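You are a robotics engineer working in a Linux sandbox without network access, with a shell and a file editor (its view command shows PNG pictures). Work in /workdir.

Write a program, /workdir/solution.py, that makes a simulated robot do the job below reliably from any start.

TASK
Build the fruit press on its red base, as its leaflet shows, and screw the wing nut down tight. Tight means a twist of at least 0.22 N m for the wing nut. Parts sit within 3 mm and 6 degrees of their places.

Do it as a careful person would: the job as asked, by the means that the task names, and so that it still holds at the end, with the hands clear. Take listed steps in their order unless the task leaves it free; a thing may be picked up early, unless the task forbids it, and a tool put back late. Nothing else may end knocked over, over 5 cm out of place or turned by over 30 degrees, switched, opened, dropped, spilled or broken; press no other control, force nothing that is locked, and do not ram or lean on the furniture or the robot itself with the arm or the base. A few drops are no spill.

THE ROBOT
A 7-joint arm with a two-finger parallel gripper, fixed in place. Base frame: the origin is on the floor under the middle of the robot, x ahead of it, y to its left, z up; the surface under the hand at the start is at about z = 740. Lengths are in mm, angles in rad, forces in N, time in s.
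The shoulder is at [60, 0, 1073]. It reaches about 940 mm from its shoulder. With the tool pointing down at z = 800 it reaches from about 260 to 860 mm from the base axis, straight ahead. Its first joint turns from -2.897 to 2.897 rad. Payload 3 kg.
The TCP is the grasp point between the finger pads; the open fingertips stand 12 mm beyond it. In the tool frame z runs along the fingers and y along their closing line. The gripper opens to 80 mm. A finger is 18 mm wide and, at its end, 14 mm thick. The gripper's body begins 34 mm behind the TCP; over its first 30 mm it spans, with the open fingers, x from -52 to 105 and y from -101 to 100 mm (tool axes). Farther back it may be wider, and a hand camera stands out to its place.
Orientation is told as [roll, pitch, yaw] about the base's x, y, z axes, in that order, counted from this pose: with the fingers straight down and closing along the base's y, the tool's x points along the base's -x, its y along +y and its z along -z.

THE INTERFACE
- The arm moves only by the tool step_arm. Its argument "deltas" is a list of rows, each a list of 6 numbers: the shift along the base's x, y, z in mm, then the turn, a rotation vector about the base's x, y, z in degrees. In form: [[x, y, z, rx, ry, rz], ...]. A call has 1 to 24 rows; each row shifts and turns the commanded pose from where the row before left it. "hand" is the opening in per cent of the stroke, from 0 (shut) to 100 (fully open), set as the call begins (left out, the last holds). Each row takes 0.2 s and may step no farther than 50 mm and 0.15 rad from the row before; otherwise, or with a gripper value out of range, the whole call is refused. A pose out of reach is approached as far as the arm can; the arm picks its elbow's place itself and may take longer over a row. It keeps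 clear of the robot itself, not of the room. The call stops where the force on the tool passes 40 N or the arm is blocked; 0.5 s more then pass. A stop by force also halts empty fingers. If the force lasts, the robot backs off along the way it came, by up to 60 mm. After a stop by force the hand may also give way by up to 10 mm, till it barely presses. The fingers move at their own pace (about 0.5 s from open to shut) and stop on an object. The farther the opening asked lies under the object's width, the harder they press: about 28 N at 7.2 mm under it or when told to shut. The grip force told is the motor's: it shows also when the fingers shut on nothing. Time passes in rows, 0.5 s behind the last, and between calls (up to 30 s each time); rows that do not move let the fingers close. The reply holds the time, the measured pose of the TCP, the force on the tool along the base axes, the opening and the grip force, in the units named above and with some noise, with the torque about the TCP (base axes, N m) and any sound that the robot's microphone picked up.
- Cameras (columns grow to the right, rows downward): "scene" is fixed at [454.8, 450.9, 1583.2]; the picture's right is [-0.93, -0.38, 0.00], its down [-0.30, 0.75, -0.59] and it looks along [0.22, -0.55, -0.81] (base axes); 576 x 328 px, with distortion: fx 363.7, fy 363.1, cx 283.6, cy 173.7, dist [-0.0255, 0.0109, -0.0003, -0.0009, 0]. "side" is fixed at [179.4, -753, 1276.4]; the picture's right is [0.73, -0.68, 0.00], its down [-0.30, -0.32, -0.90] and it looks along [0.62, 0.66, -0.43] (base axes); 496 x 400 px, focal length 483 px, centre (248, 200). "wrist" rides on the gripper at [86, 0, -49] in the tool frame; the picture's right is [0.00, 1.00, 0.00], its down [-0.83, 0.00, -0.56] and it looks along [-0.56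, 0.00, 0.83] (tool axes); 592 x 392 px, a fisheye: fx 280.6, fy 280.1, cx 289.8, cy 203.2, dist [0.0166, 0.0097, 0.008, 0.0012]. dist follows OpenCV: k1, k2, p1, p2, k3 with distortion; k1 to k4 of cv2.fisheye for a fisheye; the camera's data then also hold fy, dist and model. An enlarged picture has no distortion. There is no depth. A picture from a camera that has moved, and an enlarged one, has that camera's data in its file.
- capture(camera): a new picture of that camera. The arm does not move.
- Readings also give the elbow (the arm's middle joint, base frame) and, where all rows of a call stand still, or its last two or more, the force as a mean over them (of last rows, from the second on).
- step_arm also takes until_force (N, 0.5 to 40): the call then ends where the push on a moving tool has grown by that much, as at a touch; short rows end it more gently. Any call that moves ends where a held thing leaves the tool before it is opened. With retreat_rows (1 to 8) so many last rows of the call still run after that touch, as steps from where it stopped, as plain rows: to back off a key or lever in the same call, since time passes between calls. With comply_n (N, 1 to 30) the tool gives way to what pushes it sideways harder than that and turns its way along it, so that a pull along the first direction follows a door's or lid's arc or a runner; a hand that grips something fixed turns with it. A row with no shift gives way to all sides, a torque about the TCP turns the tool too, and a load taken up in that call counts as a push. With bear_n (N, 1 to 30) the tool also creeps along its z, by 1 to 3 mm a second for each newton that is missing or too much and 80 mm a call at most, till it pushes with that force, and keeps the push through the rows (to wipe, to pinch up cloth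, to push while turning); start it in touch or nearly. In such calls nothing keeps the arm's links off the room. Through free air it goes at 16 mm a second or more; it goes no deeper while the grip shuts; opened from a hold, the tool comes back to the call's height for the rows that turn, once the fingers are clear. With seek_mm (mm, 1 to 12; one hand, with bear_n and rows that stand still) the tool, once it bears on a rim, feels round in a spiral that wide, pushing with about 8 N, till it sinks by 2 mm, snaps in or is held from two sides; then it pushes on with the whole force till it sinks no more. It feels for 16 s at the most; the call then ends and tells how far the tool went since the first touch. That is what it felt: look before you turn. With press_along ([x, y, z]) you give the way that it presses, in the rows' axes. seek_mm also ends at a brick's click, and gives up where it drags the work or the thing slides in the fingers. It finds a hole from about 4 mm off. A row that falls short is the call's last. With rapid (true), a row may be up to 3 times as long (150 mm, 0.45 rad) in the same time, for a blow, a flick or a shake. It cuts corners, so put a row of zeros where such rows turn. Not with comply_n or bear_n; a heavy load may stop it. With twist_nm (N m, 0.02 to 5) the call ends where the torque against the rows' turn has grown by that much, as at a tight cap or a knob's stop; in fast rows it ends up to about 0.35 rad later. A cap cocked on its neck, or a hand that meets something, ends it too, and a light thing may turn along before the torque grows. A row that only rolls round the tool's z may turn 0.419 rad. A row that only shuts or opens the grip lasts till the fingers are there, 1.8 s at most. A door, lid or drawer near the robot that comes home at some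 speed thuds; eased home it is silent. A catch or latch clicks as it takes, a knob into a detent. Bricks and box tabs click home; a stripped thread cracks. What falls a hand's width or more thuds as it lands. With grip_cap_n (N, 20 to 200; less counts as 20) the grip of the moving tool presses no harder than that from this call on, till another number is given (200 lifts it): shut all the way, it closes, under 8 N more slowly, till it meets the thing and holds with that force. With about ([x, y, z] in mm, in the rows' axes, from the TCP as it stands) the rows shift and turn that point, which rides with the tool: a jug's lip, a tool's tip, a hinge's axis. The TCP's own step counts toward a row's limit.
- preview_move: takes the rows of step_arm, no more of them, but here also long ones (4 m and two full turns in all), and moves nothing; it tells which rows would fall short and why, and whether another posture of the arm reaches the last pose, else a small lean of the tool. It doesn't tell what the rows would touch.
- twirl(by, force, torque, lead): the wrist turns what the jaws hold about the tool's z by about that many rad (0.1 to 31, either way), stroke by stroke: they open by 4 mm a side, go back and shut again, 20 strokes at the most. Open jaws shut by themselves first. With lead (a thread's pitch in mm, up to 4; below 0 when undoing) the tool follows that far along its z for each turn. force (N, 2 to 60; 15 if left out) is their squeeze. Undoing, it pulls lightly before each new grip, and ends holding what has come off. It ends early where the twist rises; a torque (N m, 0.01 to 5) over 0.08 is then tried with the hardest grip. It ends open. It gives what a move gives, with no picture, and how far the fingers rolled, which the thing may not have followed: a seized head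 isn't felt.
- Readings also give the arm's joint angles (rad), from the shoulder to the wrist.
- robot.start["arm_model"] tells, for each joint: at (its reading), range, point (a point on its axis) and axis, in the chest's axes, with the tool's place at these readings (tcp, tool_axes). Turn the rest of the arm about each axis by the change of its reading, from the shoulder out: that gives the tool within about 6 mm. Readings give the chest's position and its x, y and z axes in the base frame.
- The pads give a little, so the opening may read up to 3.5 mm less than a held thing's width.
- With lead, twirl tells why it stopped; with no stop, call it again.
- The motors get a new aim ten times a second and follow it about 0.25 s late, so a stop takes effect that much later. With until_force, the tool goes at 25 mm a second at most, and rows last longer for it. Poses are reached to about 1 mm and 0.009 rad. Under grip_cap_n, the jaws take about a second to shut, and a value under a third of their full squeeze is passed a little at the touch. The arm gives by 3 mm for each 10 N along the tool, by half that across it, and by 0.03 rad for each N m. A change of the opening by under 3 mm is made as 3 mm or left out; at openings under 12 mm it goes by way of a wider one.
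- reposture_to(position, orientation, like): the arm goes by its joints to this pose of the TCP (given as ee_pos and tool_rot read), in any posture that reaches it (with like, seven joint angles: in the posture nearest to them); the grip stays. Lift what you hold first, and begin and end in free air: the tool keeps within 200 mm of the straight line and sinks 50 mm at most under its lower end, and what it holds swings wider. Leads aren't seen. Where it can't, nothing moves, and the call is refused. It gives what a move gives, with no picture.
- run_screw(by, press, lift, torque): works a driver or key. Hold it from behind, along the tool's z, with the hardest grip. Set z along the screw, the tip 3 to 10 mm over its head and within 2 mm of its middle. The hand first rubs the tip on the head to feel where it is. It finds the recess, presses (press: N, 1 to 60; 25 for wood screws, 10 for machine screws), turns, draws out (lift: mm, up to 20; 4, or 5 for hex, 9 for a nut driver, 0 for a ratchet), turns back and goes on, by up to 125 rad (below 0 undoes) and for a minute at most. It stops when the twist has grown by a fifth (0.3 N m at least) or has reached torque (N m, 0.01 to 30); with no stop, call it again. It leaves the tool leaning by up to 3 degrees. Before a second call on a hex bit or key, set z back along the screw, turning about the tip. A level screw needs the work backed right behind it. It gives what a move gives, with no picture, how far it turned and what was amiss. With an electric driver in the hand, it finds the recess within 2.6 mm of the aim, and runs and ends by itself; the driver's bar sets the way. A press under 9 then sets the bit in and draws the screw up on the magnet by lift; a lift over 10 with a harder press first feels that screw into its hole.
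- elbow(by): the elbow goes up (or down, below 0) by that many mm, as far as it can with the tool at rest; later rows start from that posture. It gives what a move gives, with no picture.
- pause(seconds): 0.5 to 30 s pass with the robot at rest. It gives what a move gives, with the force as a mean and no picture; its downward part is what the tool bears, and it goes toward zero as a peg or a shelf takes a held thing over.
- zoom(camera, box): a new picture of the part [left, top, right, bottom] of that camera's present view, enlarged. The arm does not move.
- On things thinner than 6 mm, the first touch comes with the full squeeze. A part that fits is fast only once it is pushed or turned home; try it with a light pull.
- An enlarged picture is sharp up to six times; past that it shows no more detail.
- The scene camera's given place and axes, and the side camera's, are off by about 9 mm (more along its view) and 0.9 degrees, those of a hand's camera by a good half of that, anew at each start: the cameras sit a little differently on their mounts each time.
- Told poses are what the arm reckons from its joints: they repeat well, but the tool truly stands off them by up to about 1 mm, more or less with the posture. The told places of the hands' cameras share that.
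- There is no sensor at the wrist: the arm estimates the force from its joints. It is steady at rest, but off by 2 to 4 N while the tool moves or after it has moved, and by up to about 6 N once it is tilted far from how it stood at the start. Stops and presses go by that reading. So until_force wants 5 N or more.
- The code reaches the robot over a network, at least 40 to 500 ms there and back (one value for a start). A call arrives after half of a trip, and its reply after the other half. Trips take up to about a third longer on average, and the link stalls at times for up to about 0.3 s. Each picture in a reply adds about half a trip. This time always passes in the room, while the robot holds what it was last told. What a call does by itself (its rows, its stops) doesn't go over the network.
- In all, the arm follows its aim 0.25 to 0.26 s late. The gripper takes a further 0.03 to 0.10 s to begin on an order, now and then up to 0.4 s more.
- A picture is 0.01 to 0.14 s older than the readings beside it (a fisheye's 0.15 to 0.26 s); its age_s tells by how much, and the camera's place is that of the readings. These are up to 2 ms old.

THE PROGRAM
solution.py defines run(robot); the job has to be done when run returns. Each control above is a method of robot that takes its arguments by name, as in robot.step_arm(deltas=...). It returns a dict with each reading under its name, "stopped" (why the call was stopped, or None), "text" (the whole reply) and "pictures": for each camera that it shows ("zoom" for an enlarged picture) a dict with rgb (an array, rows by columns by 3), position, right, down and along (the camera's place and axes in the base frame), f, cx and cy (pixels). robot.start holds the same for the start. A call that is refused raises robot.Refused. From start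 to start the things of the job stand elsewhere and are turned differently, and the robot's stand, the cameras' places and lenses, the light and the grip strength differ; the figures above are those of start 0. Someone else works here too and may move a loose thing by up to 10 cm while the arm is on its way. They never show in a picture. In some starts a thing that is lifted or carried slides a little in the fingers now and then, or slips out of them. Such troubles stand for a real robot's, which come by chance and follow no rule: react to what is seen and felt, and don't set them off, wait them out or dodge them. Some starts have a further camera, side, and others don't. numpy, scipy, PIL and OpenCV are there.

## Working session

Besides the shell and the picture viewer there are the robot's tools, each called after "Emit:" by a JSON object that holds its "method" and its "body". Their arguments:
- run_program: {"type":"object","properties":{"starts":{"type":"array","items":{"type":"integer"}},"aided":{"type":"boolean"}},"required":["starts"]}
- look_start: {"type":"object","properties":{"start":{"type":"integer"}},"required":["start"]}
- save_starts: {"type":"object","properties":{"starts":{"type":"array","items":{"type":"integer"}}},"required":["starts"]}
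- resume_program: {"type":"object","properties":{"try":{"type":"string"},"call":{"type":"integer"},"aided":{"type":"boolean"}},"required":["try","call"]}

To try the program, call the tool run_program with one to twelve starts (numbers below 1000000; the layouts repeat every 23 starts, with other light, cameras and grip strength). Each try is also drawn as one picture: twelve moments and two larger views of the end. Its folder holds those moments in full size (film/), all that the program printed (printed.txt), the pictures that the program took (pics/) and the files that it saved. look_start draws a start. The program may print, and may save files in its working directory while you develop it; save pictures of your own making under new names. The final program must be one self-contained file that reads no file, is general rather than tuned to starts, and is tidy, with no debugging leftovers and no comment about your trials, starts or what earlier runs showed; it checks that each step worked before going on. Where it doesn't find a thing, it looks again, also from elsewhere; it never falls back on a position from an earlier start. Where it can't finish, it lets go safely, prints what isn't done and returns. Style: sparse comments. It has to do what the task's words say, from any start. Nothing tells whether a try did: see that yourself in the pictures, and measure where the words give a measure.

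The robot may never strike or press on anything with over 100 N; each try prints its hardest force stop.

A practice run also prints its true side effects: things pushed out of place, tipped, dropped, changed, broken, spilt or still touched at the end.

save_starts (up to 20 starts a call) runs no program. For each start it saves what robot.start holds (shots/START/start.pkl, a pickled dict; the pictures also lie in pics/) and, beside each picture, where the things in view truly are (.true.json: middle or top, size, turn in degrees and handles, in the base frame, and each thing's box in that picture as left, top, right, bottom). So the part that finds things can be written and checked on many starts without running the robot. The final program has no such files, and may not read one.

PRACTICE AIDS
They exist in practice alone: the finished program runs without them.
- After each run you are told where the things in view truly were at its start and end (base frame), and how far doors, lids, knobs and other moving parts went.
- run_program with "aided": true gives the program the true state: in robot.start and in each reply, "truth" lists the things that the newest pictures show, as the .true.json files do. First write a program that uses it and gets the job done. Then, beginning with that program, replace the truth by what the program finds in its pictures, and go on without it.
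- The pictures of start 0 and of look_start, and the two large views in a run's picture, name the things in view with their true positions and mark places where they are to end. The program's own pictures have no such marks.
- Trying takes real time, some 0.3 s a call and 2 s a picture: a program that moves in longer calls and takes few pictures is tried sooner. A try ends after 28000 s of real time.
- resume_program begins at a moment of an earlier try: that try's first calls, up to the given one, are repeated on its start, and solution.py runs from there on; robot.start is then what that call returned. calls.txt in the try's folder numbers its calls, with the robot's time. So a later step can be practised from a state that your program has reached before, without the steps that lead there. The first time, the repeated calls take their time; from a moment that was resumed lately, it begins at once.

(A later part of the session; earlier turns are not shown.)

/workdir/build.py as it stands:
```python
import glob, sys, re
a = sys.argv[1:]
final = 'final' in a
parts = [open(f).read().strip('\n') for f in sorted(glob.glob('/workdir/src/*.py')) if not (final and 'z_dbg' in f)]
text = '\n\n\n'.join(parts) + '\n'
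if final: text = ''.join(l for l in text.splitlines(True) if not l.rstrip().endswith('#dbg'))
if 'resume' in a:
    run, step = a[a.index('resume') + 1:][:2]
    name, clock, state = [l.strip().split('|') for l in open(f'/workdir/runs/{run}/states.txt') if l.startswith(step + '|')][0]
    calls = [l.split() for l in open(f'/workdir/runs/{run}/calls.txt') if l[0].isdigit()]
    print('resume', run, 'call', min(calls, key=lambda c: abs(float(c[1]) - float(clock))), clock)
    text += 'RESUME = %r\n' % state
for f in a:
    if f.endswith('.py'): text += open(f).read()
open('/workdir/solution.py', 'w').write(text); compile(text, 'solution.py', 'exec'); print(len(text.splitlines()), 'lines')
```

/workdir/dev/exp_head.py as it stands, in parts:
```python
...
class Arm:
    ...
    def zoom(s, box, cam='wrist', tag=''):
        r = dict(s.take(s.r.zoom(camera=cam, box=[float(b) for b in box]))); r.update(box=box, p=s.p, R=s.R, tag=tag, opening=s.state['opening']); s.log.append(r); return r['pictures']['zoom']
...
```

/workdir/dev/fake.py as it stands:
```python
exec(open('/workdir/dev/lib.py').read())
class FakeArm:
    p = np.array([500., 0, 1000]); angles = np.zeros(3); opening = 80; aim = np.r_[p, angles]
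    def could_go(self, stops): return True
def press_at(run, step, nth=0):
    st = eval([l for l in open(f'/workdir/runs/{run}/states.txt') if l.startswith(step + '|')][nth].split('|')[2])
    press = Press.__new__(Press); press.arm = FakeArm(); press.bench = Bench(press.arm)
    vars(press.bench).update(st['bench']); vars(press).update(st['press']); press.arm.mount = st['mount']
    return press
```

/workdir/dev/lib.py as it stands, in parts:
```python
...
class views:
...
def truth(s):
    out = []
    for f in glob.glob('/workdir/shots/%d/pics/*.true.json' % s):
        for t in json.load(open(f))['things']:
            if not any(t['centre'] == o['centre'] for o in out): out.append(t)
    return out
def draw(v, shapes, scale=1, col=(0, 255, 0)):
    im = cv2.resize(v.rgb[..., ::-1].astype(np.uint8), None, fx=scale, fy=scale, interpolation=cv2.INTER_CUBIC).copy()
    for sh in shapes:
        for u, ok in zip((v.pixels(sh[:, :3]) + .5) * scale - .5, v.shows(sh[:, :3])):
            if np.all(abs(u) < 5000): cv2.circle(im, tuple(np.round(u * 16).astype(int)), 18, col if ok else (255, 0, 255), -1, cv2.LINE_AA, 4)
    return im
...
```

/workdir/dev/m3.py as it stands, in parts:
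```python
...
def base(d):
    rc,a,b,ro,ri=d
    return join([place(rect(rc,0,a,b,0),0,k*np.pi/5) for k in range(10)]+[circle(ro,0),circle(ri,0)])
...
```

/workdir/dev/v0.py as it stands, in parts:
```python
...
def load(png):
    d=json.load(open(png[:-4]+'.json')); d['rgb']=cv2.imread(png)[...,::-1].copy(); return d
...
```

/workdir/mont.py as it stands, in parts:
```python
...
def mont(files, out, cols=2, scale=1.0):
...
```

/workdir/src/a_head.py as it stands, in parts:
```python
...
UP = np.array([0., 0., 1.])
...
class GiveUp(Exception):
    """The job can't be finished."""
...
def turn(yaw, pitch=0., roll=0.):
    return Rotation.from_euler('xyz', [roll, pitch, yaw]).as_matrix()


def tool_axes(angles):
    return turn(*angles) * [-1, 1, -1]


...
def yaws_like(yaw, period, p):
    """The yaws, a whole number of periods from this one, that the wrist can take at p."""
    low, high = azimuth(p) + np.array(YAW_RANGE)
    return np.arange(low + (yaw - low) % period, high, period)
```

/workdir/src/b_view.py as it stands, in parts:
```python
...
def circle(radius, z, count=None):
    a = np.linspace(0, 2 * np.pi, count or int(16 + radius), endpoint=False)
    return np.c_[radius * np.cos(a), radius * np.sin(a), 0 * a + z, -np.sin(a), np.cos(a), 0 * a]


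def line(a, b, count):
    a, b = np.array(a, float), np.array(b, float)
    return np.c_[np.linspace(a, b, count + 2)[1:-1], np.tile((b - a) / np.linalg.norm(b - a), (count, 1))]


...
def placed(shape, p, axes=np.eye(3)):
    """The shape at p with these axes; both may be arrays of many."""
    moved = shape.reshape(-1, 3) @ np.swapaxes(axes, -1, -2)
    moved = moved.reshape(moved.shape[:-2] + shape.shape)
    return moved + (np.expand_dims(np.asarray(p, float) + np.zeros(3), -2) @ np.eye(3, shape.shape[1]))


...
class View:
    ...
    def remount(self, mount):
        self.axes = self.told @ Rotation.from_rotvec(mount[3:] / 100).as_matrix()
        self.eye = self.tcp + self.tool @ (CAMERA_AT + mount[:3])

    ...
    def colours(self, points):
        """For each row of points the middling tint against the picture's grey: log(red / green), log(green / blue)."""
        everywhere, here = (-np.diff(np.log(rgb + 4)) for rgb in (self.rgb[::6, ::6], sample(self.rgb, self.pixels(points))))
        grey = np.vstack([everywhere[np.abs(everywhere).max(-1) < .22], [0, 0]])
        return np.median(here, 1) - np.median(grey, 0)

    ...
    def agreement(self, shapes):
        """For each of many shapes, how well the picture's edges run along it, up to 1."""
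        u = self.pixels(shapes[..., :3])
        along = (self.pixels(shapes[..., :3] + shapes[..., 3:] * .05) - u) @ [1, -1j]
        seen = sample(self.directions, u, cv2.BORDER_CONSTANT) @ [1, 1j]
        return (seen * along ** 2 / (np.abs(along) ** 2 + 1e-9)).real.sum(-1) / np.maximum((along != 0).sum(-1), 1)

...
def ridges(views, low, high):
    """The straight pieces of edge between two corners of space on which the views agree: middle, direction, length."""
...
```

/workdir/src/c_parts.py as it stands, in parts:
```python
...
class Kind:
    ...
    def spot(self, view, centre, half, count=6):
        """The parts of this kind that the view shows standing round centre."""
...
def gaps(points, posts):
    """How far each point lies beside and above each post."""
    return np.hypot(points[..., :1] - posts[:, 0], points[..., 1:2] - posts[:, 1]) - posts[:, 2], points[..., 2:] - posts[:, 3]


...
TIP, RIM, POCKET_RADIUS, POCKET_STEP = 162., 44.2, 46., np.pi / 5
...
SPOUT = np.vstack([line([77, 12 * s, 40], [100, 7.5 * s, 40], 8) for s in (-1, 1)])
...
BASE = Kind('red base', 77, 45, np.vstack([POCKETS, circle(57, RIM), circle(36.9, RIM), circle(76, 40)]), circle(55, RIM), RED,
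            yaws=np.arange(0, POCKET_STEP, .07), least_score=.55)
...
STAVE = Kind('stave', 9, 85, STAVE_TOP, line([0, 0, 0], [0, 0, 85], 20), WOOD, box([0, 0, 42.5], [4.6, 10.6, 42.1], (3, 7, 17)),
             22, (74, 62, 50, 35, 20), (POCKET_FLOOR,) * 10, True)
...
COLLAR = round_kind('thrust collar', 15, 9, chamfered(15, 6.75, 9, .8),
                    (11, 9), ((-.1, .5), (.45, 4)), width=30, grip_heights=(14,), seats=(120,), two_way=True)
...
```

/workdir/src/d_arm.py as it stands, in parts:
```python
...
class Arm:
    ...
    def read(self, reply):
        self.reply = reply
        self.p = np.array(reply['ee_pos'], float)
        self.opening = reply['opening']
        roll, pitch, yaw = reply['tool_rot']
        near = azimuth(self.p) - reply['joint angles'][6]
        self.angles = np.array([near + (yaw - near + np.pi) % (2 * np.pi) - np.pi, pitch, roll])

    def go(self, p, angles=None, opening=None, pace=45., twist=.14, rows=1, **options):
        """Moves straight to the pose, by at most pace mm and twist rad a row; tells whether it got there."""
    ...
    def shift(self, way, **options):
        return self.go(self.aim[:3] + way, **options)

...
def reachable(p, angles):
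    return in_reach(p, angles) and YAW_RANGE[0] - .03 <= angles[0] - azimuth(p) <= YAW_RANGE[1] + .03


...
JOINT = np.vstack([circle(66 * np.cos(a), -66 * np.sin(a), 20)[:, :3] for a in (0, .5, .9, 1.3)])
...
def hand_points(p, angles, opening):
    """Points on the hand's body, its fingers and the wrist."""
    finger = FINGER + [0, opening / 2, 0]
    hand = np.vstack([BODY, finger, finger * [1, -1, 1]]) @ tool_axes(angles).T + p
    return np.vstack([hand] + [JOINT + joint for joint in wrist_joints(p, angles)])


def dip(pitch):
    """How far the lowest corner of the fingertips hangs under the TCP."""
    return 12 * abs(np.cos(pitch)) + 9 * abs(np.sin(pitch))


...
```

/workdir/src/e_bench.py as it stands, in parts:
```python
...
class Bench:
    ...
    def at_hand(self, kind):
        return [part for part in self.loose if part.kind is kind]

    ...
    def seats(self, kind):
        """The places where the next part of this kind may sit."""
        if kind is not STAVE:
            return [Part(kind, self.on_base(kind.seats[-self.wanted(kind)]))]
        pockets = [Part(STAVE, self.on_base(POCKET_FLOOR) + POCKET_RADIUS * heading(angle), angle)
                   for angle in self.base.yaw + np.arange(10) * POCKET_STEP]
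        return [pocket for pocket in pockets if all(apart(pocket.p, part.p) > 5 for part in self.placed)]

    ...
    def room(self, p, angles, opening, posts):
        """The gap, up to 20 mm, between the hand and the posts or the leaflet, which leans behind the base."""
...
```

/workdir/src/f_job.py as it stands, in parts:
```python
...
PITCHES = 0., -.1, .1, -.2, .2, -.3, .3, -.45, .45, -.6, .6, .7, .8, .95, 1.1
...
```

```bash
cd /workdir && cat > dev/t_a.py <<'E'
exec(open('/workdir/dev/fake.py').read())
press=press_at('031_start12','stave 9',0); b=press.bench
print(b.base.p,[(p.kind.name,p.p.round(0)) for p in b.loose]); print(np.round(b.base_posts,0))
print([ (s.p-b.base.p).round(0) for s in b.seats(STAVE)])
for stave in b.at_hand(STAVE):
    posts=b.posts(skip=[stave])
    for yaw,pitch in product(yaws_like(stave.yaw,np.pi,stave.p),PITCHES[:7]):
        p,angles=stave.p+UP*(85+12*np.cos(pitch)-9),(yaw,pitch,0.)
        pts=hand_points(p,angles,26)
        be,ab=gaps(pts,posts); g=np.where((be>0)&(ab>0),np.hypot(be,ab),np.maximum(be,ab)); i,j=np.unravel_index(g.argmin(),g.shape)
        print(stave.p.round(0),round(yaw,2),pitch,reachable(p,angles),round(b.room(p,angles,26,posts),1),((pts[i]-p)@tool_axes(angles)).round(0),posts[j].round(0))
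press=press_at('031_start15','strainer',0); b=press.bench
print(b.base.p,[(p.kind.name,p.p.round(0)) for p in b.loose if p.kind is not STAVE]); print(np.round(b.base_posts,0))
part=b.at_hand(COLLAR)[0]; posts=b.posts(skip=[part])
for yaw,pitch in product((2.6,2.88,3.14,3.4,-1.57),(0,-.2,.2,.45)):
    p,angles=part.p+UP*(2+dip(pitch)),(yaw,pitch,0)
    pts=hand_points(p,angles,38)
    be,ab=gaps(pts,posts); g=np.where((be>0)&(ab>0),np.hypot(be,ab),np.maximum(be,ab)); i,j=np.unravel_index(g.argmin(),g.shape)
    print(yaw,pitch,reachable(p,angles),round(b.room(p,angles,38,posts),1),round(g.min(),1),((pts[i]-p)@tool_axes(angles)).round(0),posts[j].round(0))
E
python3 dev/t_a.py
```

```text
[659.46   0.12 739.  ] [('top hoop', array([556., 331., 739.])), ('pressing plate', array([ 593., -236.,  739.])), ('pressing block', array([ 415., -310.,  739.])), ('pressing block', array([ 707., -290.,  739.])), ('thrust collar', array([ 687., -173.,  739.])), ('wing nut', array([579., 176., 739.])), ('stave', array([754.,  19., 745.])), ('stave', array([799.,  28., 745.]))]
[[659.   0.  77. 783.]
 [726.  48.  12. 779.]
 [735.  55.   9. 779.]
 [612.  65.  13. 751.]
 [707. -65.  13. 751.]
 [659.   0.   6. 901.]]
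[array([37., 27., 30.]), array([ 37., -27.,  30.])]
[754.  19. 745.] 0.2 0.0 True -3.1 [ 96.   3. -44.] [659.   0.   6. 901.]
[754.  19. 745.] 0.2 -0.1 True -2.9 [ 91.   3. -44.] [659.   0.   6. 901.]
[754.  19. 745.] 0.2 0.1 True -3.0 [102.   3. -44.] [659.   0.   6. 901.]
[754.  19. 745.] 0.2 -0.2 True -2.4 [ 91.   3. -44.] [659.   0.   6. 901.]
[754.  19. 745.] 0.2 0.2 True -3.1 [107.   3. -44.] [659.   0.   6. 901.]
[754.  19. 745.] 0.2 -0.3 True -2.9 [ 86.   3. -44.] [659.   0.   6. 901.]
[754.  19. 745.] 0.2 0.3 True -6.9 [107.   3. -44.] [659.   0.   6. 901.]
[799.  28. 745.] 0.2 0.0 True 8.0 [ 91.  -3. -44.] [705.   6.   5. 853.]
[799.  28. 745.] 0.2 -0.1 True 13.0 [102. -14. -44.] [705.  -6.   5. 853.]
[799.  28. 745.] 0.2 0.1 True -12.3 [ 9. 13. 12.] [752.  25.   5. 830.]
[799.  28. 745.] 0.2 -0.2 True 2.9 [ 96. -14. -44.] [705.  -6.   5. 853.]
[799.  28. 745.] 0.2 0.2 True -25.3 [ 9. 13. 12.] [752.  25.   5. 830.]
[799.  28. 745.] 0.2 -0.3 True -4.1 [ 86.  -3. -44.] [705.   6.   5. 853.]
[799.  28. 745.] 0.2 0.3 False -35.1 [ 9. 13. 12.] [752.  25.   5. 830.]
[609.71  50.16 740.45] [('top hoop', array([511., 244., 740.])), ('pressing plate', array([ 649., -100.,  740.])), ('strainer', array([486.,  45., 740.])), ('pressing block', array([ 522., -165.,  740.])), ('pressing block', array([ 620., -369.,  740.])), ('thrust collar', array([698.,  39., 740.])), ('wing nut', array([516., 379., 740.]))]
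[[610.  50.  77. 785.]
 [528.  50.  12. 780.]
 [517.  50.   9. 780.]
 [610. -30.  13. 752.]
 [610. 130.  13. 752.]
 [610.  50.   6. 902.]]
2.6 0 True -4.7 -4.7 [ -9.  36. -25.] [610.  50.  77. 785.]
2.6 -0.2 True -12.8 -6.8 [-9. 33. 12.] [610.  50.  77. 785.]
2.6 0.2 True -7.7 -7.7 [ -9.  37. -16.] [610.  50.  77. 785.]
2.6 0.45 True -10.7 -10.7 [ -9.  37. -16.] [610.  50.  77. 785.]
2.88 0 True -4.5 -4.5 [ -88.   11. -143.] [610.  50.   6. 902.]
2.88 -0.2 True -18.8 0.2 [-9. 19. 12.] [610.  50.  77. 785.]
2.88 0.2 True -2.6 -2.6 [ -59.    9. -149.] [610.  50.   6. 902.]
2.88 0.45 True -8.7 -8.7 [-53. -14. -47.] [610.  50.  77. 785.]
3.14 0 True -4.5 -4.5 [ -88.  -12. -143.] [610.  50.   6. 902.]
3.14 -0.2 True -16.2 0.3 [ -9. -19.  12.] [610.  50.  77. 785.]
3.14 0.2 True -2.2 -2.2 [ -9. -19. -25.] [610.  50.  77. 785.]
3.14 0.45 True -8.7 -8.7 [-53. -14. -47.] [610.  50.  77. 785.]
3.4 0 False -4.5 -4.5 [ -82.  -34. -143.] [610.  50.   6. 902.]
3.4 -0.2 False -18.8 -5.9 [ -9. -33.  12.] [610.  50.  77. 785.]
3.4 0.2 False -6.7 -6.7 [ -9. -32. -16.] [610.  50.  77. 785.]
3.4 0.45 False -9.7 -9.7 [ -9. -32. -16.] [610.  50.  77. 785.]
-1.57 0 True -23.3 -23.3 [  9. -35.   2.] [610.  50.  77. 785.]
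-1.57 -0.2 True -23.3 -23.3 [  9. -35.   2.] [610.  50.  77. 785.]
-1.57 0.2 True -23.3 -23.3 [  9. -34.   2.] [610.  50.  77. 785.]
-1.57 0.45 True -23.3 -23.3 [  9. -35.   2.] [610.  50.  77. 785.]
```

View /workdir/runs/031_start15/film.png

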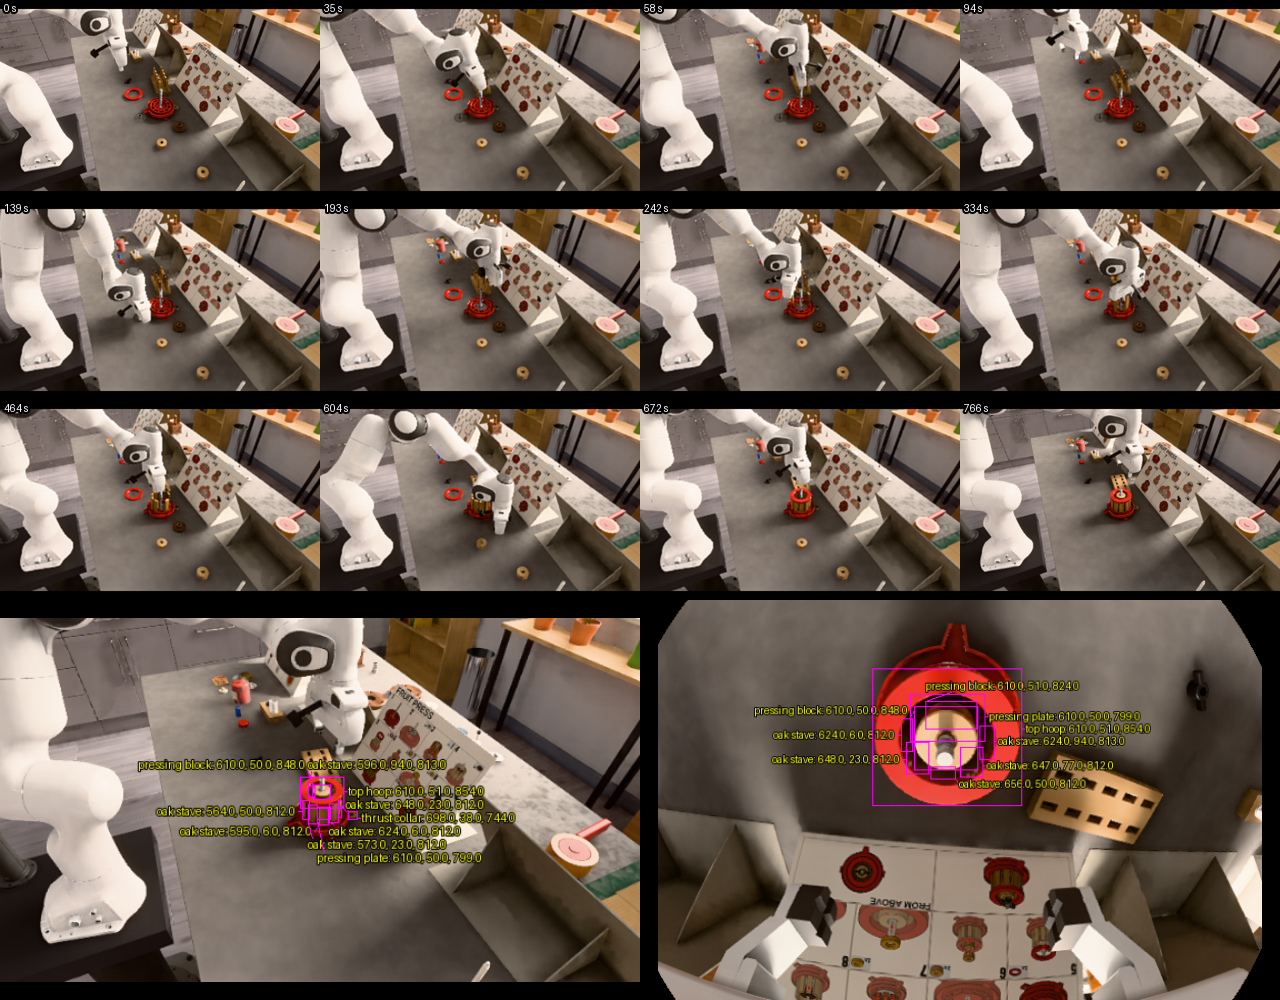

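Emit:
{"method": "save_starts", "body": {"starts": [12,13,14,15,16,17,18,19,20,21,22]}}

```text
shots/12: start.pkl, pics/000_scene.true.json, pics/000_wrist.true.json, pics/000_side.true.json
shots/13: start.pkl, pics/000_scene.true.json, pics/000_wrist.true.json, pics/000_side.true.json
shots/14: start.pkl, pics/000_scene.true.json, pics/000_wrist.true.json, pics/000_side.true.json
shots/15: start.pkl, pics/000_scene.true.json, pics/000_wrist.true.json, pics/000_side.true.json
shots/16: start.pkl, pics/000_scene.true.json, pics/000_wrist.true.json, pics/000_side.true.json
shots/17: start.pkl, pics/000_scene.true.json, pics/000_wrist.true.json, pics/000_side.true.json
shots/18: start.pkl, pics/000_scene.true.json, pics/000_wrist.true.json, pics/000_side.true.json
shots/19: start.pkl, pics/000_scene.true.json, pics/000_wrist.true.json, pics/000_side.true.json
shots/20: start.pkl, pics/000_scene.true.json, pics/000_wrist.true.json, pics/000_side.true.json
shots/21: start.pkl, pics/000_scene.true.json, pics/000_wrist.true.json, pics/000_side.true.json
shots/22: start.pkl, pics/000_scene.true.json, pics/000_wrist.true.json, pics/000_side.true.json
```

```bash
cd /workdir && cat > dev/t_a.py <<'E'
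exec(open('/workdir/dev/lib.py').read())
print(json.dumps(truth(17)[-1])[:400]); print(sorted({t['name'] for t in truth(17)}))
for s in range(23):
    T=truth(s); st=pickle.load(open(f'shots/{s}/start.pkl','rb'))
    B=[t for t in T if 'base' in t['name']]
    L=[t for t in T if 'leaflet' in t['name']]
    print(s,np.round(st['ee_pos']),np.round(st['tool_rot'],2),np.round(st['chest position']),[(t['name'],t['centre'],t.get('turn'),t.get('size')) for t in B+L],len(T))
mont([cv2.imread(f'shots/{s}/pics/000_scene.png') for s in range(14,23)],'/tmp/m.png',3,.8)
E
python3 dev/t_a.py
```

```text
{"name": "top hoop", "centre": [261.0, 563.0, 746.0], "size": [113.0, 113.0, 13.0], "yaw": -46.0, "tilt": 0, "foot_top_z": [740.0, 753.0], "box": [372, 125, 437, 190]}
['oak stave', 'pressing block', 'pressing plate', 'strainer plate', 'thrust collar', 'top hoop']
0 [ 404. -269. 1136.] [0. 0. 0.] [  -0.    0. 1073.] [] 16
1 [ 457. -165. 1090.] [ 0. -0.  0.] [  -0.   -0. 1073.] [] 16
2 [ 506.  -47. 1051.] [0. 0. 0.] [  -0.   -0. 1073.] [] 16
3 [ 448.  315. 1134.] [0. 0. 0.] [  -0.    0. 1073.] [] 16
4 [ 195.  340. 1076.] [ 0. -0.  0.] [   0.    0. 1073.] [] 16
5 [ 472.   66. 1130.] [0. 0. 0.] [   0.    0. 1073.] [] 16
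6 [ 485.  273. 1122.] [0. 0. 0.] [   0.    0. 1073.] [] 16
7 [ 481. -197. 1120.] [ 0. -0. -0.] [  -0.    0. 1073.] [] 16
8 [ 437.  226. 1120.] [0. 0. 0.] [  -0.    0. 1073.] [] 16
9 [ 298.  383. 1155.] [0. 0. 0.] [  -0.   -0. 1073.] [] 16
10 [ 320.  460. 1075.] [0. 0. 0.] [  -0.   -0. 1073.] [] 16
11 [ 438.  -85. 1065.] [0. 0. 0.] [  -0.   -0. 1073.] [] 16
12 [ 347.  406. 1073.] [-0.  0.  0.] [   0.    0. 1073.] [] 16
13 [ 527.   87. 1159.] [-0.  0.  0.] [   0.    0. 1073.] [] 16
14 [ 337.  349. 1106.] [0. 0. 0.] [   0.    0. 1073.] [] 16
15 [ 428.  125. 1052.] [0. 0. 0.] [  -0.    0. 1073.] [] 16
16 [ 446.  111. 1074.] [0. 0. 0.] [   0.    0. 1073.] [] 16
17 [ 167.  363. 1100.] [-0.  0.  0.] [  -0.    0. 1073.] [] 16
18 [ 410.  -64. 1105.] [-0.  0.  0.] [  -0.   -0. 1073.] [] 16
19 [ 421.  350. 1158.] [0. 0. 0.] [   0.   -0. 1073.] [] 16
20 [ 342. -150. 1117.] [0. 0. 0.] [  -0.   -0. 1073.] [] 16
21 [ 386. -144. 1112.] [0. 0. 0.] [   0.    0. 1073.] [] 16
22 [ 396.  280. 1053.] [0. 0. 0.] [  -0.    0. 1073.] [] 16
```

View /tmp/m.png

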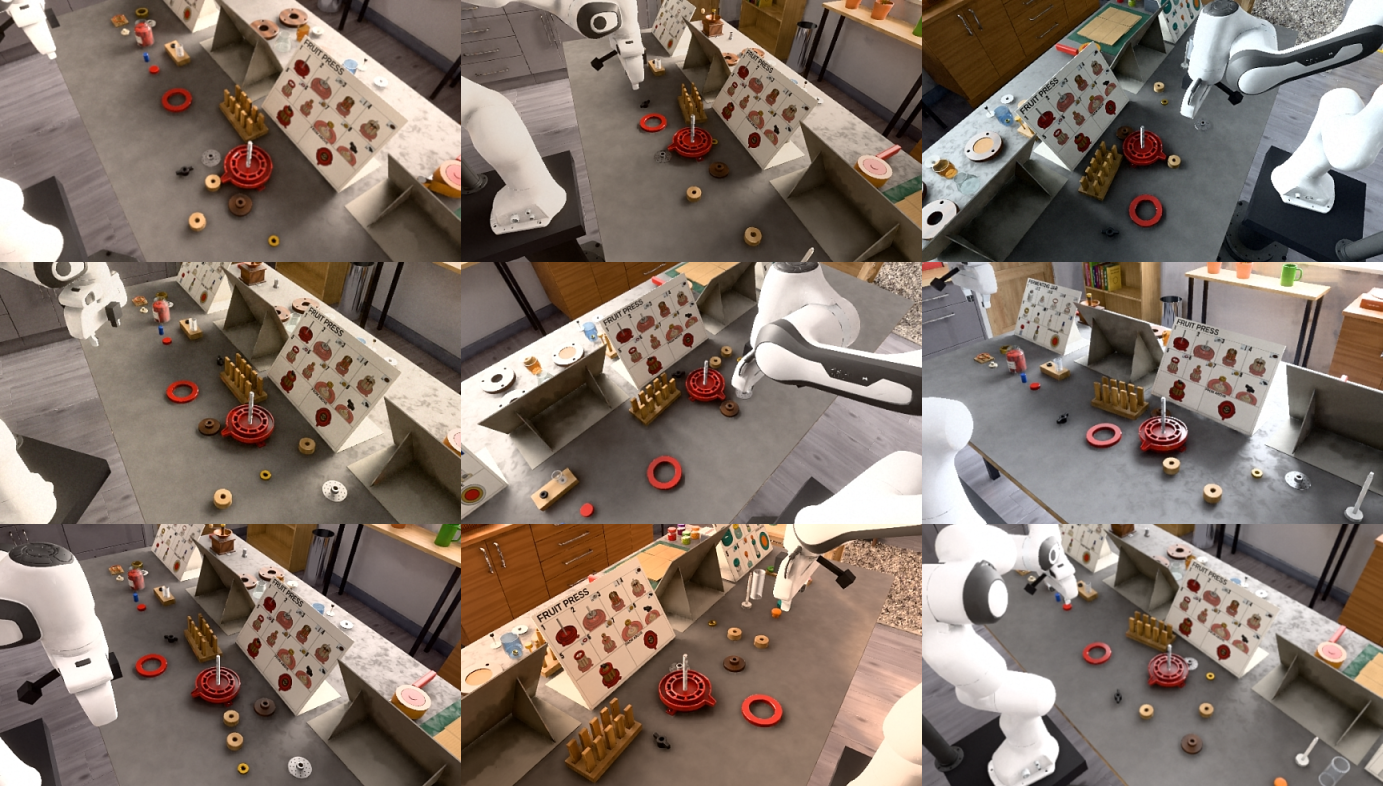

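```bash
cd /workdir && cat > dev/t_a.py <<'E'
exec(open('/workdir/dev/lib.py').read())
for s in range(17,23):
    T=truth(s); cam=json.load(open(f'shots/{s}/pics/000_scene.json')); im=cv2.imread(f'shots/{s}/pics/000_scene.png').astype(float)
    A=np.array([cam[k] for k in('right','down','along')]).T
    red=((im[...,2]>1.9*im[...,1]+5)&(im[...,2]>1.9*im[...,0])).astype(np.uint8)
    n,lab,stt,cen=cv2.connectedComponentsWithStats(cv2.morphologyEx(red,cv2.MORPH_CLOSE,np.ones((5,5))))
    out=[]
    for i in np.argsort(-stt[:,4])[1:4]:
        d=A@np.r_[(cen[i]-[cam['cx'],cam['cy']])/cam['f'],1]; p=cam['position']+d*(768-cam['position'][2])/d[2]; out.append((p[:2].round(0).tolist(),int(stt[i,4])))
    st=[t for t in T if 'stave' in t['name']]
    print(s,out,'rack',np.mean([t['centre'] for t in st],0).round(0),st[0]['yaw'],[(t['name'].split()[-1],t['centre'][:2]) for t in T if 'stave' not in t['name']],round(np.degrees(np.arctan2(cam['right'][1],cam['right'][0]))))
E
python3 dev/t_a.py
```

```text
17 [([545.0, 458.0], 2382), ([292.0, 546.0], 730), ([768.0, 570.0], 353)] rack [458. 659. 788.] -134.0 [('plate', [823.0, 316.0]), ('plate', [412.0, 432.0]), ('block', [539.0, 192.0]), ('block', [725.0, 444.0]), ('collar', [629.0, 306.0]), ('hoop', [261.0, 563.0])] 18
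18 [([639.0, -150.0], 1829), ([495.0, 196.0], 1053), ([1721.0, 98.0], 872)] rack [747.  38. 788.] -176.0 [('plate', [535.0, -243.0]), ('plate', [525.0, -141.0]), ('block', [718.0, -276.0]), ('block', [725.0, -357.0]), ('collar', [651.0, -366.0]), ('hoop', [515.0, 201.0])] -135
19 [([647.0, -161.0], 1800), ([914.0, -234.0], 321), ([902.0, -32.0], 310)] rack [711.  92. 788.] -170.0 [('plate', [755.0, -548.0]), ('plate', [757.0, -62.0]), ('block', [573.0, -250.0]), ('block', [558.0, -396.0]), ('collar', [706.0, -450.0]), ('hoop', [553.0, 9.0])] -49
20 [([668.0, 37.0], 2000), ([519.0, 245.0], 725), ([884.0, -61.0], 299)] rack [773. 292. 788.] 174.0 [('plate', [771.0, -322.0]), ('plate', [806.0, -96.0]), ('block', [684.0, -84.0]), ('block', [649.0, -162.0]), ('collar', [627.0, -247.0]), ('hoop', [550.0, 271.0])] -30
21 [([1575.0, -418.0], 13002), ([602.0, -51.0], 2971), ([391.0, -107.0], 1266)] rack [684. 210. 788.] -178.0 [('plate', [690.0, -143.0]), ('plate', [554.0, -255.0]), ('block', [624.0, -393.0]), ('block', [525.0, -404.0]), ('collar', [727.0, -416.0]), ('hoop', [396.0, -120.0])] -148
22 [([598.0, -49.0], 1164), ([454.0, 214.0], 452), ([847.0, -116.0], 219)] rack [697. 146. 788.] -163.0 [('plate', [710.0, -68.0]), ('plate', [457.0, -321.0]), ('block', [428.0, -128.0]), ('block', [587.0, -265.0]), ('collar', [720.0, -169.0]), ('hoop', [471.0, 222.0])] -41
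```

```bash
cd /workdir && cat > dev/x_wrist.py <<'E'


def experiment(press):
    arm = press.arm; robot = arm.robot; out = []
    print(robot.start['arm_model'])
    for p, yaw in (((560, -60, 1000), 3.14), ((560, -60, 1000), 1.57), ((560, -60, 1000), 0)):
        arm.go(np.array(p, float), (yaw, 0, 0), opening=40); arm.shift(0)
        for cam in 'scene', 'side':
            c = robot.start['pictures'][cam]
            q = (arm.p + UP * 130 - c['position']) @ np.array([c['right'], c['down'], c['along']]).T
            u = c['f'] * q[:2] / q[2] + [c['cx'], c['cy']]; h = c['f'] * 190 / q[2]
            lo, hi = np.maximum(u - h, 0), np.minimum(u + h, c['rgb'].shape[1::-1])
            z = robot.zoom(camera=cam, box=np.r_[lo, hi].round().tolist())['pictures']['zoom']
            out.append((z, arm.p, arm.angles, arm.reply['elbow'], arm.reply['joint angles']))
    _pickle.dump(out, open('wrist.pkl', 'wb'))
    raise GiveUp('test')
E
python3 build.py dev/x_wrist.py
```

```text
1597 lines
```

Emit:
{"method": "run_program", "body": {"starts": [12]}}

```text
start 12: the program ran to its end; ended at 16 s after 14 calls; force stops 0; side effects: none; picture: runs/033_start12/film.png
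truly, at the start (base frame, mm): oak stave middle [724.0, 168.0, 788.0], turned -168.0 degrees; oak stave middle [731.0, 131.0, 788.0], turned -168.0 degrees; oak stave middle [739.0, 93.0, 788.0], turned -168.0 degrees; oak stave middle [746.0, 56.0, 788.0], turned -168.0 degrees; oak stave middle [754.0, 19.0, 788.0], turned -168.0 degrees; oak stave middle [769.0, 177.0, 788.0], turned -168.0 degrees; oak stave middle [776.0, 140.0, 788.0], turned -168.0 degrees; oak stave middle [784.0, 102.0, 788.0], turned -168.0 degrees; oak stave middle [792.0, 65.0, 788.0], turned -168.0 degrees; oak stave middle [799.0, 28.0, 788.0], turned -168.0 degrees; strainer plate middle [444.0, -74.0, 748.0], turned 47.0 degrees; pressing plate middle [592.0, -238.0, 753.0], turned 121.0 degrees; pressing block middle [706.0, -290.0, 752.0], turned 5.0 degrees; pressing block middle [414.0, -309.0, 752.0], turned -170.0 degrees; thrust collar middle [689.0, -174.0, 744.0], turned 148.0 degrees; top hoop middle [558.0, 331.0, 746.0], turned -26.0 degrees
truly, at the end (base frame, mm): oak stave middle [724.0, 168.0, 788.0], turned -168.0 degrees; oak stave middle [731.0, 131.0, 788.0], turned -168.0 degrees; oak stave middle [739.0, 93.0, 788.0], turned -168.0 degrees; oak stave middle [746.0, 56.0, 788.0], turned -168.0 degrees; oak stave middle [754.0, 19.0, 788.0], turned -168.0 degrees; oak stave middle [769.0, 177.0, 788.0], turned -168.0 degrees; oak stave middle [776.0, 140.0, 788.0], turned -168.0 degrees; oak stave middle [784.0, 102.0, 788.0], turned -168.0 degrees; oak stave middle [792.0, 65.0, 788.0], turned -168.0 degrees; oak stave middle [799.0, 28.0, 788.0], turned -168.0 degrees; strainer plate middle [444.0, -74.0, 748.0], turned 47.0 degrees; pressing plate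 middle [592.0, -238.0, 753.0], turned 121.0 degrees; pressing block middle [706.0, -290.0, 752.0], turned 5.0 degrees; pressing block middle [414.0, -309.0, 752.0], turned -170.0 degrees; thrust collar middle [689.0, -174.0, 744.0], turned 148.0 degrees; top hoop middle [558.0, 331.0, 746.0], turned -26.0 degrees
{'at': [0.93497, -0.14888, 0.01937, 2.23734, 0.00332, 1.05435, 0.95051], 'range': [[-2.86234, 2.86234], [-1.72788, 1.72788], [-2.86234, 2.86234], [0.10472, 3.03687], [-2.86234, 2.86234], [-0.57596, 3.12414], [-3.64774, 2.07694]], 'point': [[60.0, 0.0, 0.0], [60.0, 0.0, 0.0], [32.2, -37.7, 312.5], [79.3, 28.9, 324.7], [296.2, 334.2, 206.4], [296.2, 334.2, 206.4], [347.1, 405.8, 99.3]], 'axis': [[0.0, 0.0, 1.0], [-0.8045, 0.5939, 0.0], [-0.0881, -0.1194, 0.9889], [-0.8158, 0.5783, -0.0029], [0.5037, 0.7081, -0.4948], [-0.8149, 0.5797, 0.0], [-0.0007, -0.001, -1.0]], 'slides': [False, False, False, False, False, False, False], 'tcp': [347.0, 405.7, -0.7], 'tool_axes': [[-1.0, -0.0019, 0.0007], [-0.0019, 1.0, -0.001], [-0.0007, -0.001, -1.0]]}
Stopped: test. Not done: finding the parts, strainer, stave 1, stave 2, stave 3, stave 4, stave 5, stave 6, stave 7, stave 8, stave 9, stave 10, pressing plate, top hoop, pressing block 1, pressing block 2, thrust collar, wing nut, tightening the wing nut
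```

```bash
cd /workdir && cat > dev/t_a.py <<'E'
exec(open('/workdir/dev/lib.py').read())
ims=[]
for z,p,ang,elb,J in pickle.load(open('runs/033_start12/wrist.pkl','rb')):
    A=np.array([z[k] for k in('right','down','along')]).T
    im=cv2.resize(z['rgb'][...,::-1],None,fx=1.5,fy=1.5,interpolation=cv2.INTER_CUBIC).copy()
    pts=hand_points(p,ang,40); q=(pts-z['position'])@A; u=(z['f']*q[:,:2]/q[:,2:]+[z['cx'],z['cy']])*1.5
    for k,x in enumerate(u): cv2.circle(im,tuple(np.round(x*16).astype(int)),16,(0,160,0) if k<len(pts)-2*len(JOINT) else (0,0,255),-1,cv2.LINE_AA,4)
    print(im.shape,z['f']/q[:,2].mean(),J)
    ims.append(cv2.resize(im,(620,620)))
mont([ims[i] for i in (0,2,4,1,3,5)],'/tmp/m.png',3,.8)
E
python3 dev/t_a.py
```

```text
(489, 864, 3) 0.8608900855989786 [1.068, -0.096, -1.176, 2.311, -0.115, 0.876, -3.17]
(600, 744, 3) 1.0439018391550885 [1.068, -0.096, -1.176, 2.311, -0.115, 0.876, -3.17]
(489, 864, 3) 0.8693200257118064 [0.881, -0.066, -0.993, 2.313, -0.075, 0.867, -1.63]
(600, 744, 3) 1.0417737315162225 [0.881, -0.066, -0.993, 2.313, -0.075, 0.867, -1.63]
(489, 864, 3) 0.8680156587739101 [0.745, -0.058, -0.859, 2.313, -0.061, 0.867, -0.075]
(600, 744, 3) 1.049795358314536 [0.745, -0.058, -0.859, 2.313, -0.061, 0.867, -0.075]
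```

View /tmp/m.png

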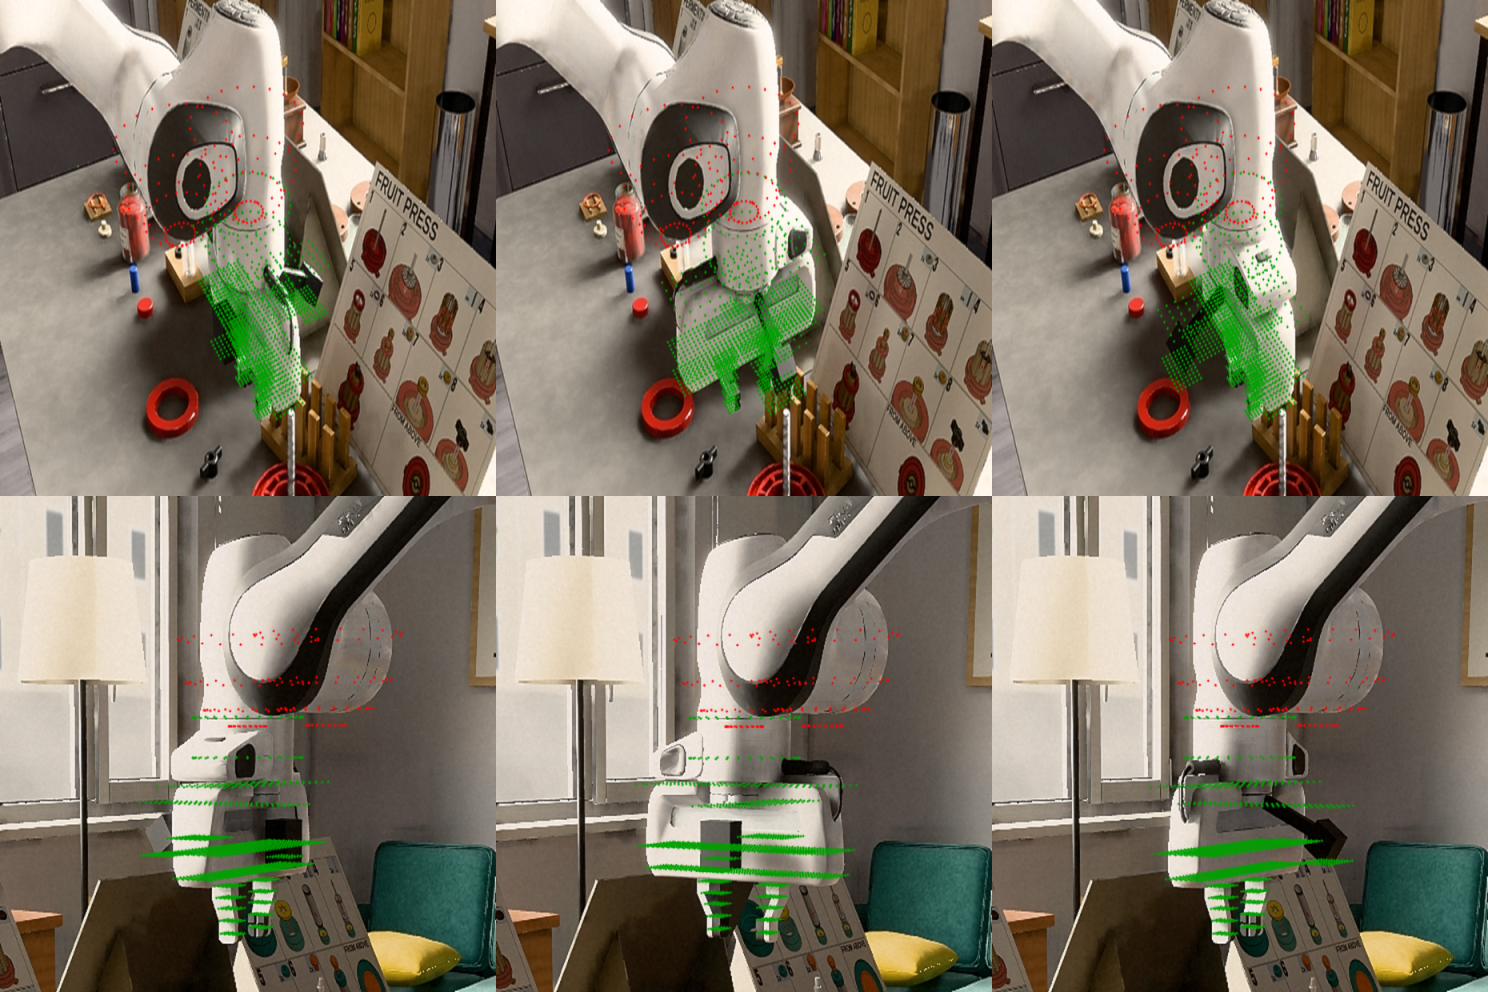

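```bash
cd /workdir && cat > dev/t_a.py <<'E'
exec(open('/workdir/dev/fake.py').read())
im=np.full((700,1400,3),255,np.uint8)
cols=[(255,0,0),(0,160,0),(0,0,255),(200,0,200),(0,160,200),(0,0,0)]
for k,run in enumerate(('031_start12','031_start13','031_start15','031_start16','031_start17','029_start5')):
    b=press_at(run,'strainer').bench; h=np.pi/4*(run.endswith('17')); R=turn(h)
    V=views('runs/'+run); V=[V[i] for i in range(22) if V.L[i]['radius']>=200]
    for v in V: v.remount(press_at(run,'strainer').arm.mount)
    out=[]
    for i in range(len(V)):
        near=sorted(V,key=lambda v:np.linalg.norm(v.eye-V[i].eye))[:4]
        out+=ridges(near,b.base.p-[700,700,5],b.base.p+[700,700,400])
    for p,along,length in out:
        q=(p-b.base.p)@R
        if q[0]>120 and length>25:
            for s in np.linspace(-.5,.5,8):
                x,y,z=q+along@R*length*s
                cv2.circle(im,(int((x-100)*2),int(690-z*2)),1,cols[k],-1) if abs(y)<200 else None
                if z>8: cv2.circle(im,(int(1000+y*.6),int(690-(x-100)*3)),1,cols[k],-1)
for z in range(0,300,4): cv2.circle(im,(int((min(165+.55*z,205)-100)*2),690-z*2),1,(150,150,150),-1)
for x in range(100,400,50): cv2.putText(im,str(x),((x-100)*2,20),0,.5,(0,0,0)); cv2.putText(im,str(x),(1350,690-(x-100)*3),0,.5,(0,0,0))
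cv2.imwrite('/tmp/m.png',im)
E
timeout 560 python3 dev/t_a.py
```

```text
(no output)
```

View /tmp/m.png

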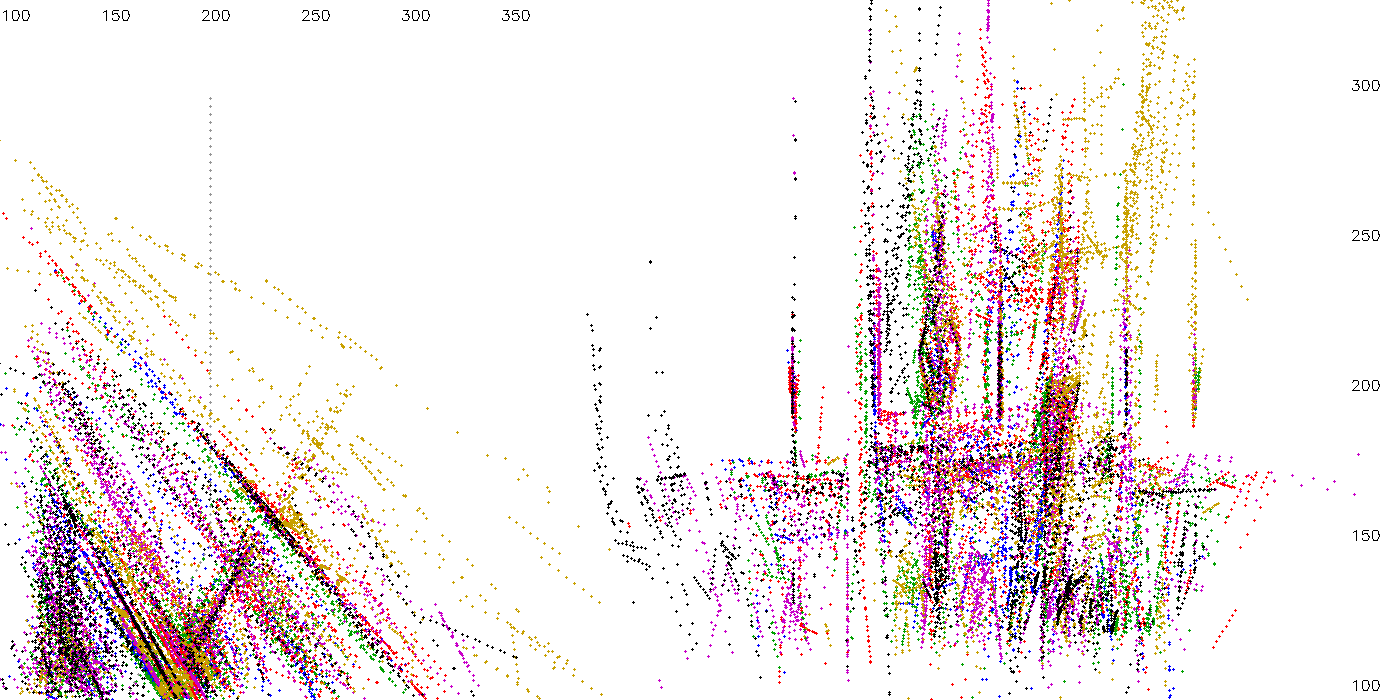

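```bash
cd /workdir && cat > dev/t_a.py <<'E'
exec(open('/workdir/dev/fake.py').read())
ims=[]
for d in sorted(glob.glob('runs/029_*')+glob.glob('runs/031_*')+['runs/028_start10']):
    run=d.split('/')[1]; pr=press_at(run,'strainer'); b=pr.bench; h=np.pi/4*(run.endswith('17'))
    V=views(d); idx=[i for i in range(16) if V.L[i]['radius']==85][:8]; idx=[idx[0]-1]+idx
    res=[]
    for i in idx:
        v=V[i]; v.remount(pr.arm.mount if i>idx[0] else v.d['mount'])
        base=b.base if i>idx[0] else BASE.spot(v,v.d['target'],240,1)[0]
        yaws=base.yaw+np.arange(10)*POCKET_STEP; true=np.cos(yaws-h-np.pi).argmax()
        axes=np.array([turn(y) for y in yaws])
        ag=v.agreement(placed(SPOUT,base.p,axes))
        pts=placed(line([80,0,38],[98,0,38],7)[:,:3],base.p,axes)
        col=v.colours(pts)[:,0]
        res.append((ag,col,true))
        if i==idx[1] and len(ims)<8: ims.append(draw(v,[placed(SPOUT,base.p,axes[true])]))
    f=lambda a,t:(round(float(a[t]),2),round(float(np.delete(a,t).max()),2))
    print(run,'wide ag',f(res[0][0],res[0][2]),'col',f(res[0][1],res[0][2]),'| first',f(res[1][0],res[1][2]),f(res[1][1],res[1][2]),'| all',f(np.mean([r[0] for r in res[1:]],0),res[1][2]),f(np.mean([r[1] for r in res[1:]],0),res[1][2]))
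mont(ims,'/tmp/m.png',4,.5)
E
python3 dev/t_a.py
```

```text
028_start10 wide ag (0.43, 0.35) col (1.9, 0.31) | first (0.38, 0.07) (1.24, 0.17) | all (0.38, 0.15) (1.41, 0.14)
029_start0 wide ag (0.73, 0.37) col (1.28, 0.42) | first (0.67, 0.04) (0.91, 0.19) | all (0.45, 0.07) (1.37, 0.29)
029_start11 wide ag (0.93, -0.03) col (1.44, 0.16) | first (0.31, 0.31) (1.47, 0.08) | all (0.35, 0.12) (1.59, 0.23)
029_start2 wide ag (0.76, -0.08) col (1.6, 0.09) | first (0.3, -0.01) (1.08, 0.11) | all (0.35, -0.03) (1.49, 0.3)
029_start4 wide ag (0.9, -0.03) col (1.44, 0.46) | first (0.35, 0.04) (1.43, 0.49) | all (0.35, 0.01) (1.66, 0.25)
029_start5 wide ag (0.55, 0.4) col (1.11, 0.23) | first (0.7, 0.04) (0.9, 0.17) | all (0.44, 0.09) (1.28, 0.24)
029_start6 wide ag (0.71, 0.39) col (1.64, 0.47) | first (0.31, 0.13) (1.17, 0.41) | all (0.34, 0.09) (1.37, 0.24)
029_start7 wide ag (0.92, 0.2) col (1.15, 0.22) | first (0.36, 0.07) (1.26, 0.08) | all (0.3, 0.02) (1.43, 0.08)
031_start12 wide ag (0.94, 0.33) col (1.62, 0.54) | first (0.12, 0.23) (1.38, 0.46) | all (0.26, 0.08) (1.36, 0.4)
031_start13 wide ag (0.97, -0.14) col (0.95, 0.32) | first (0.31, 0.12) (0.85, 0.19) | all (0.35, 0.02) (1.31, 0.17)
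031_start14 wide ag (0.97, -0.07) col (1.48, 0.3) | first (0.27, -0.02) (0.85, 0.26) | all (0.25, 0.05) (1.28, 0.27)
031_start15 wide ag (0.68, 0.05) col (1.37, 0.14) | first (0.49, 0.01) (1.35, 0.09) | all (0.36, -0.01) (1.52, 0.09)
031_start16 wide ag (0.86, 0.53) col (1.51, 0.32) | first (0.46, 0.6) (1.1, 0.2) | all (0.27, 0.17) (1.33, 0.14)
031_start17 wide ag (0.38, 0.04) col (1.49, 0.42) | first (0.41, 0.11) (1.26, 0.23) | all (0.4, 0.01) (1.54, 0.21)
```

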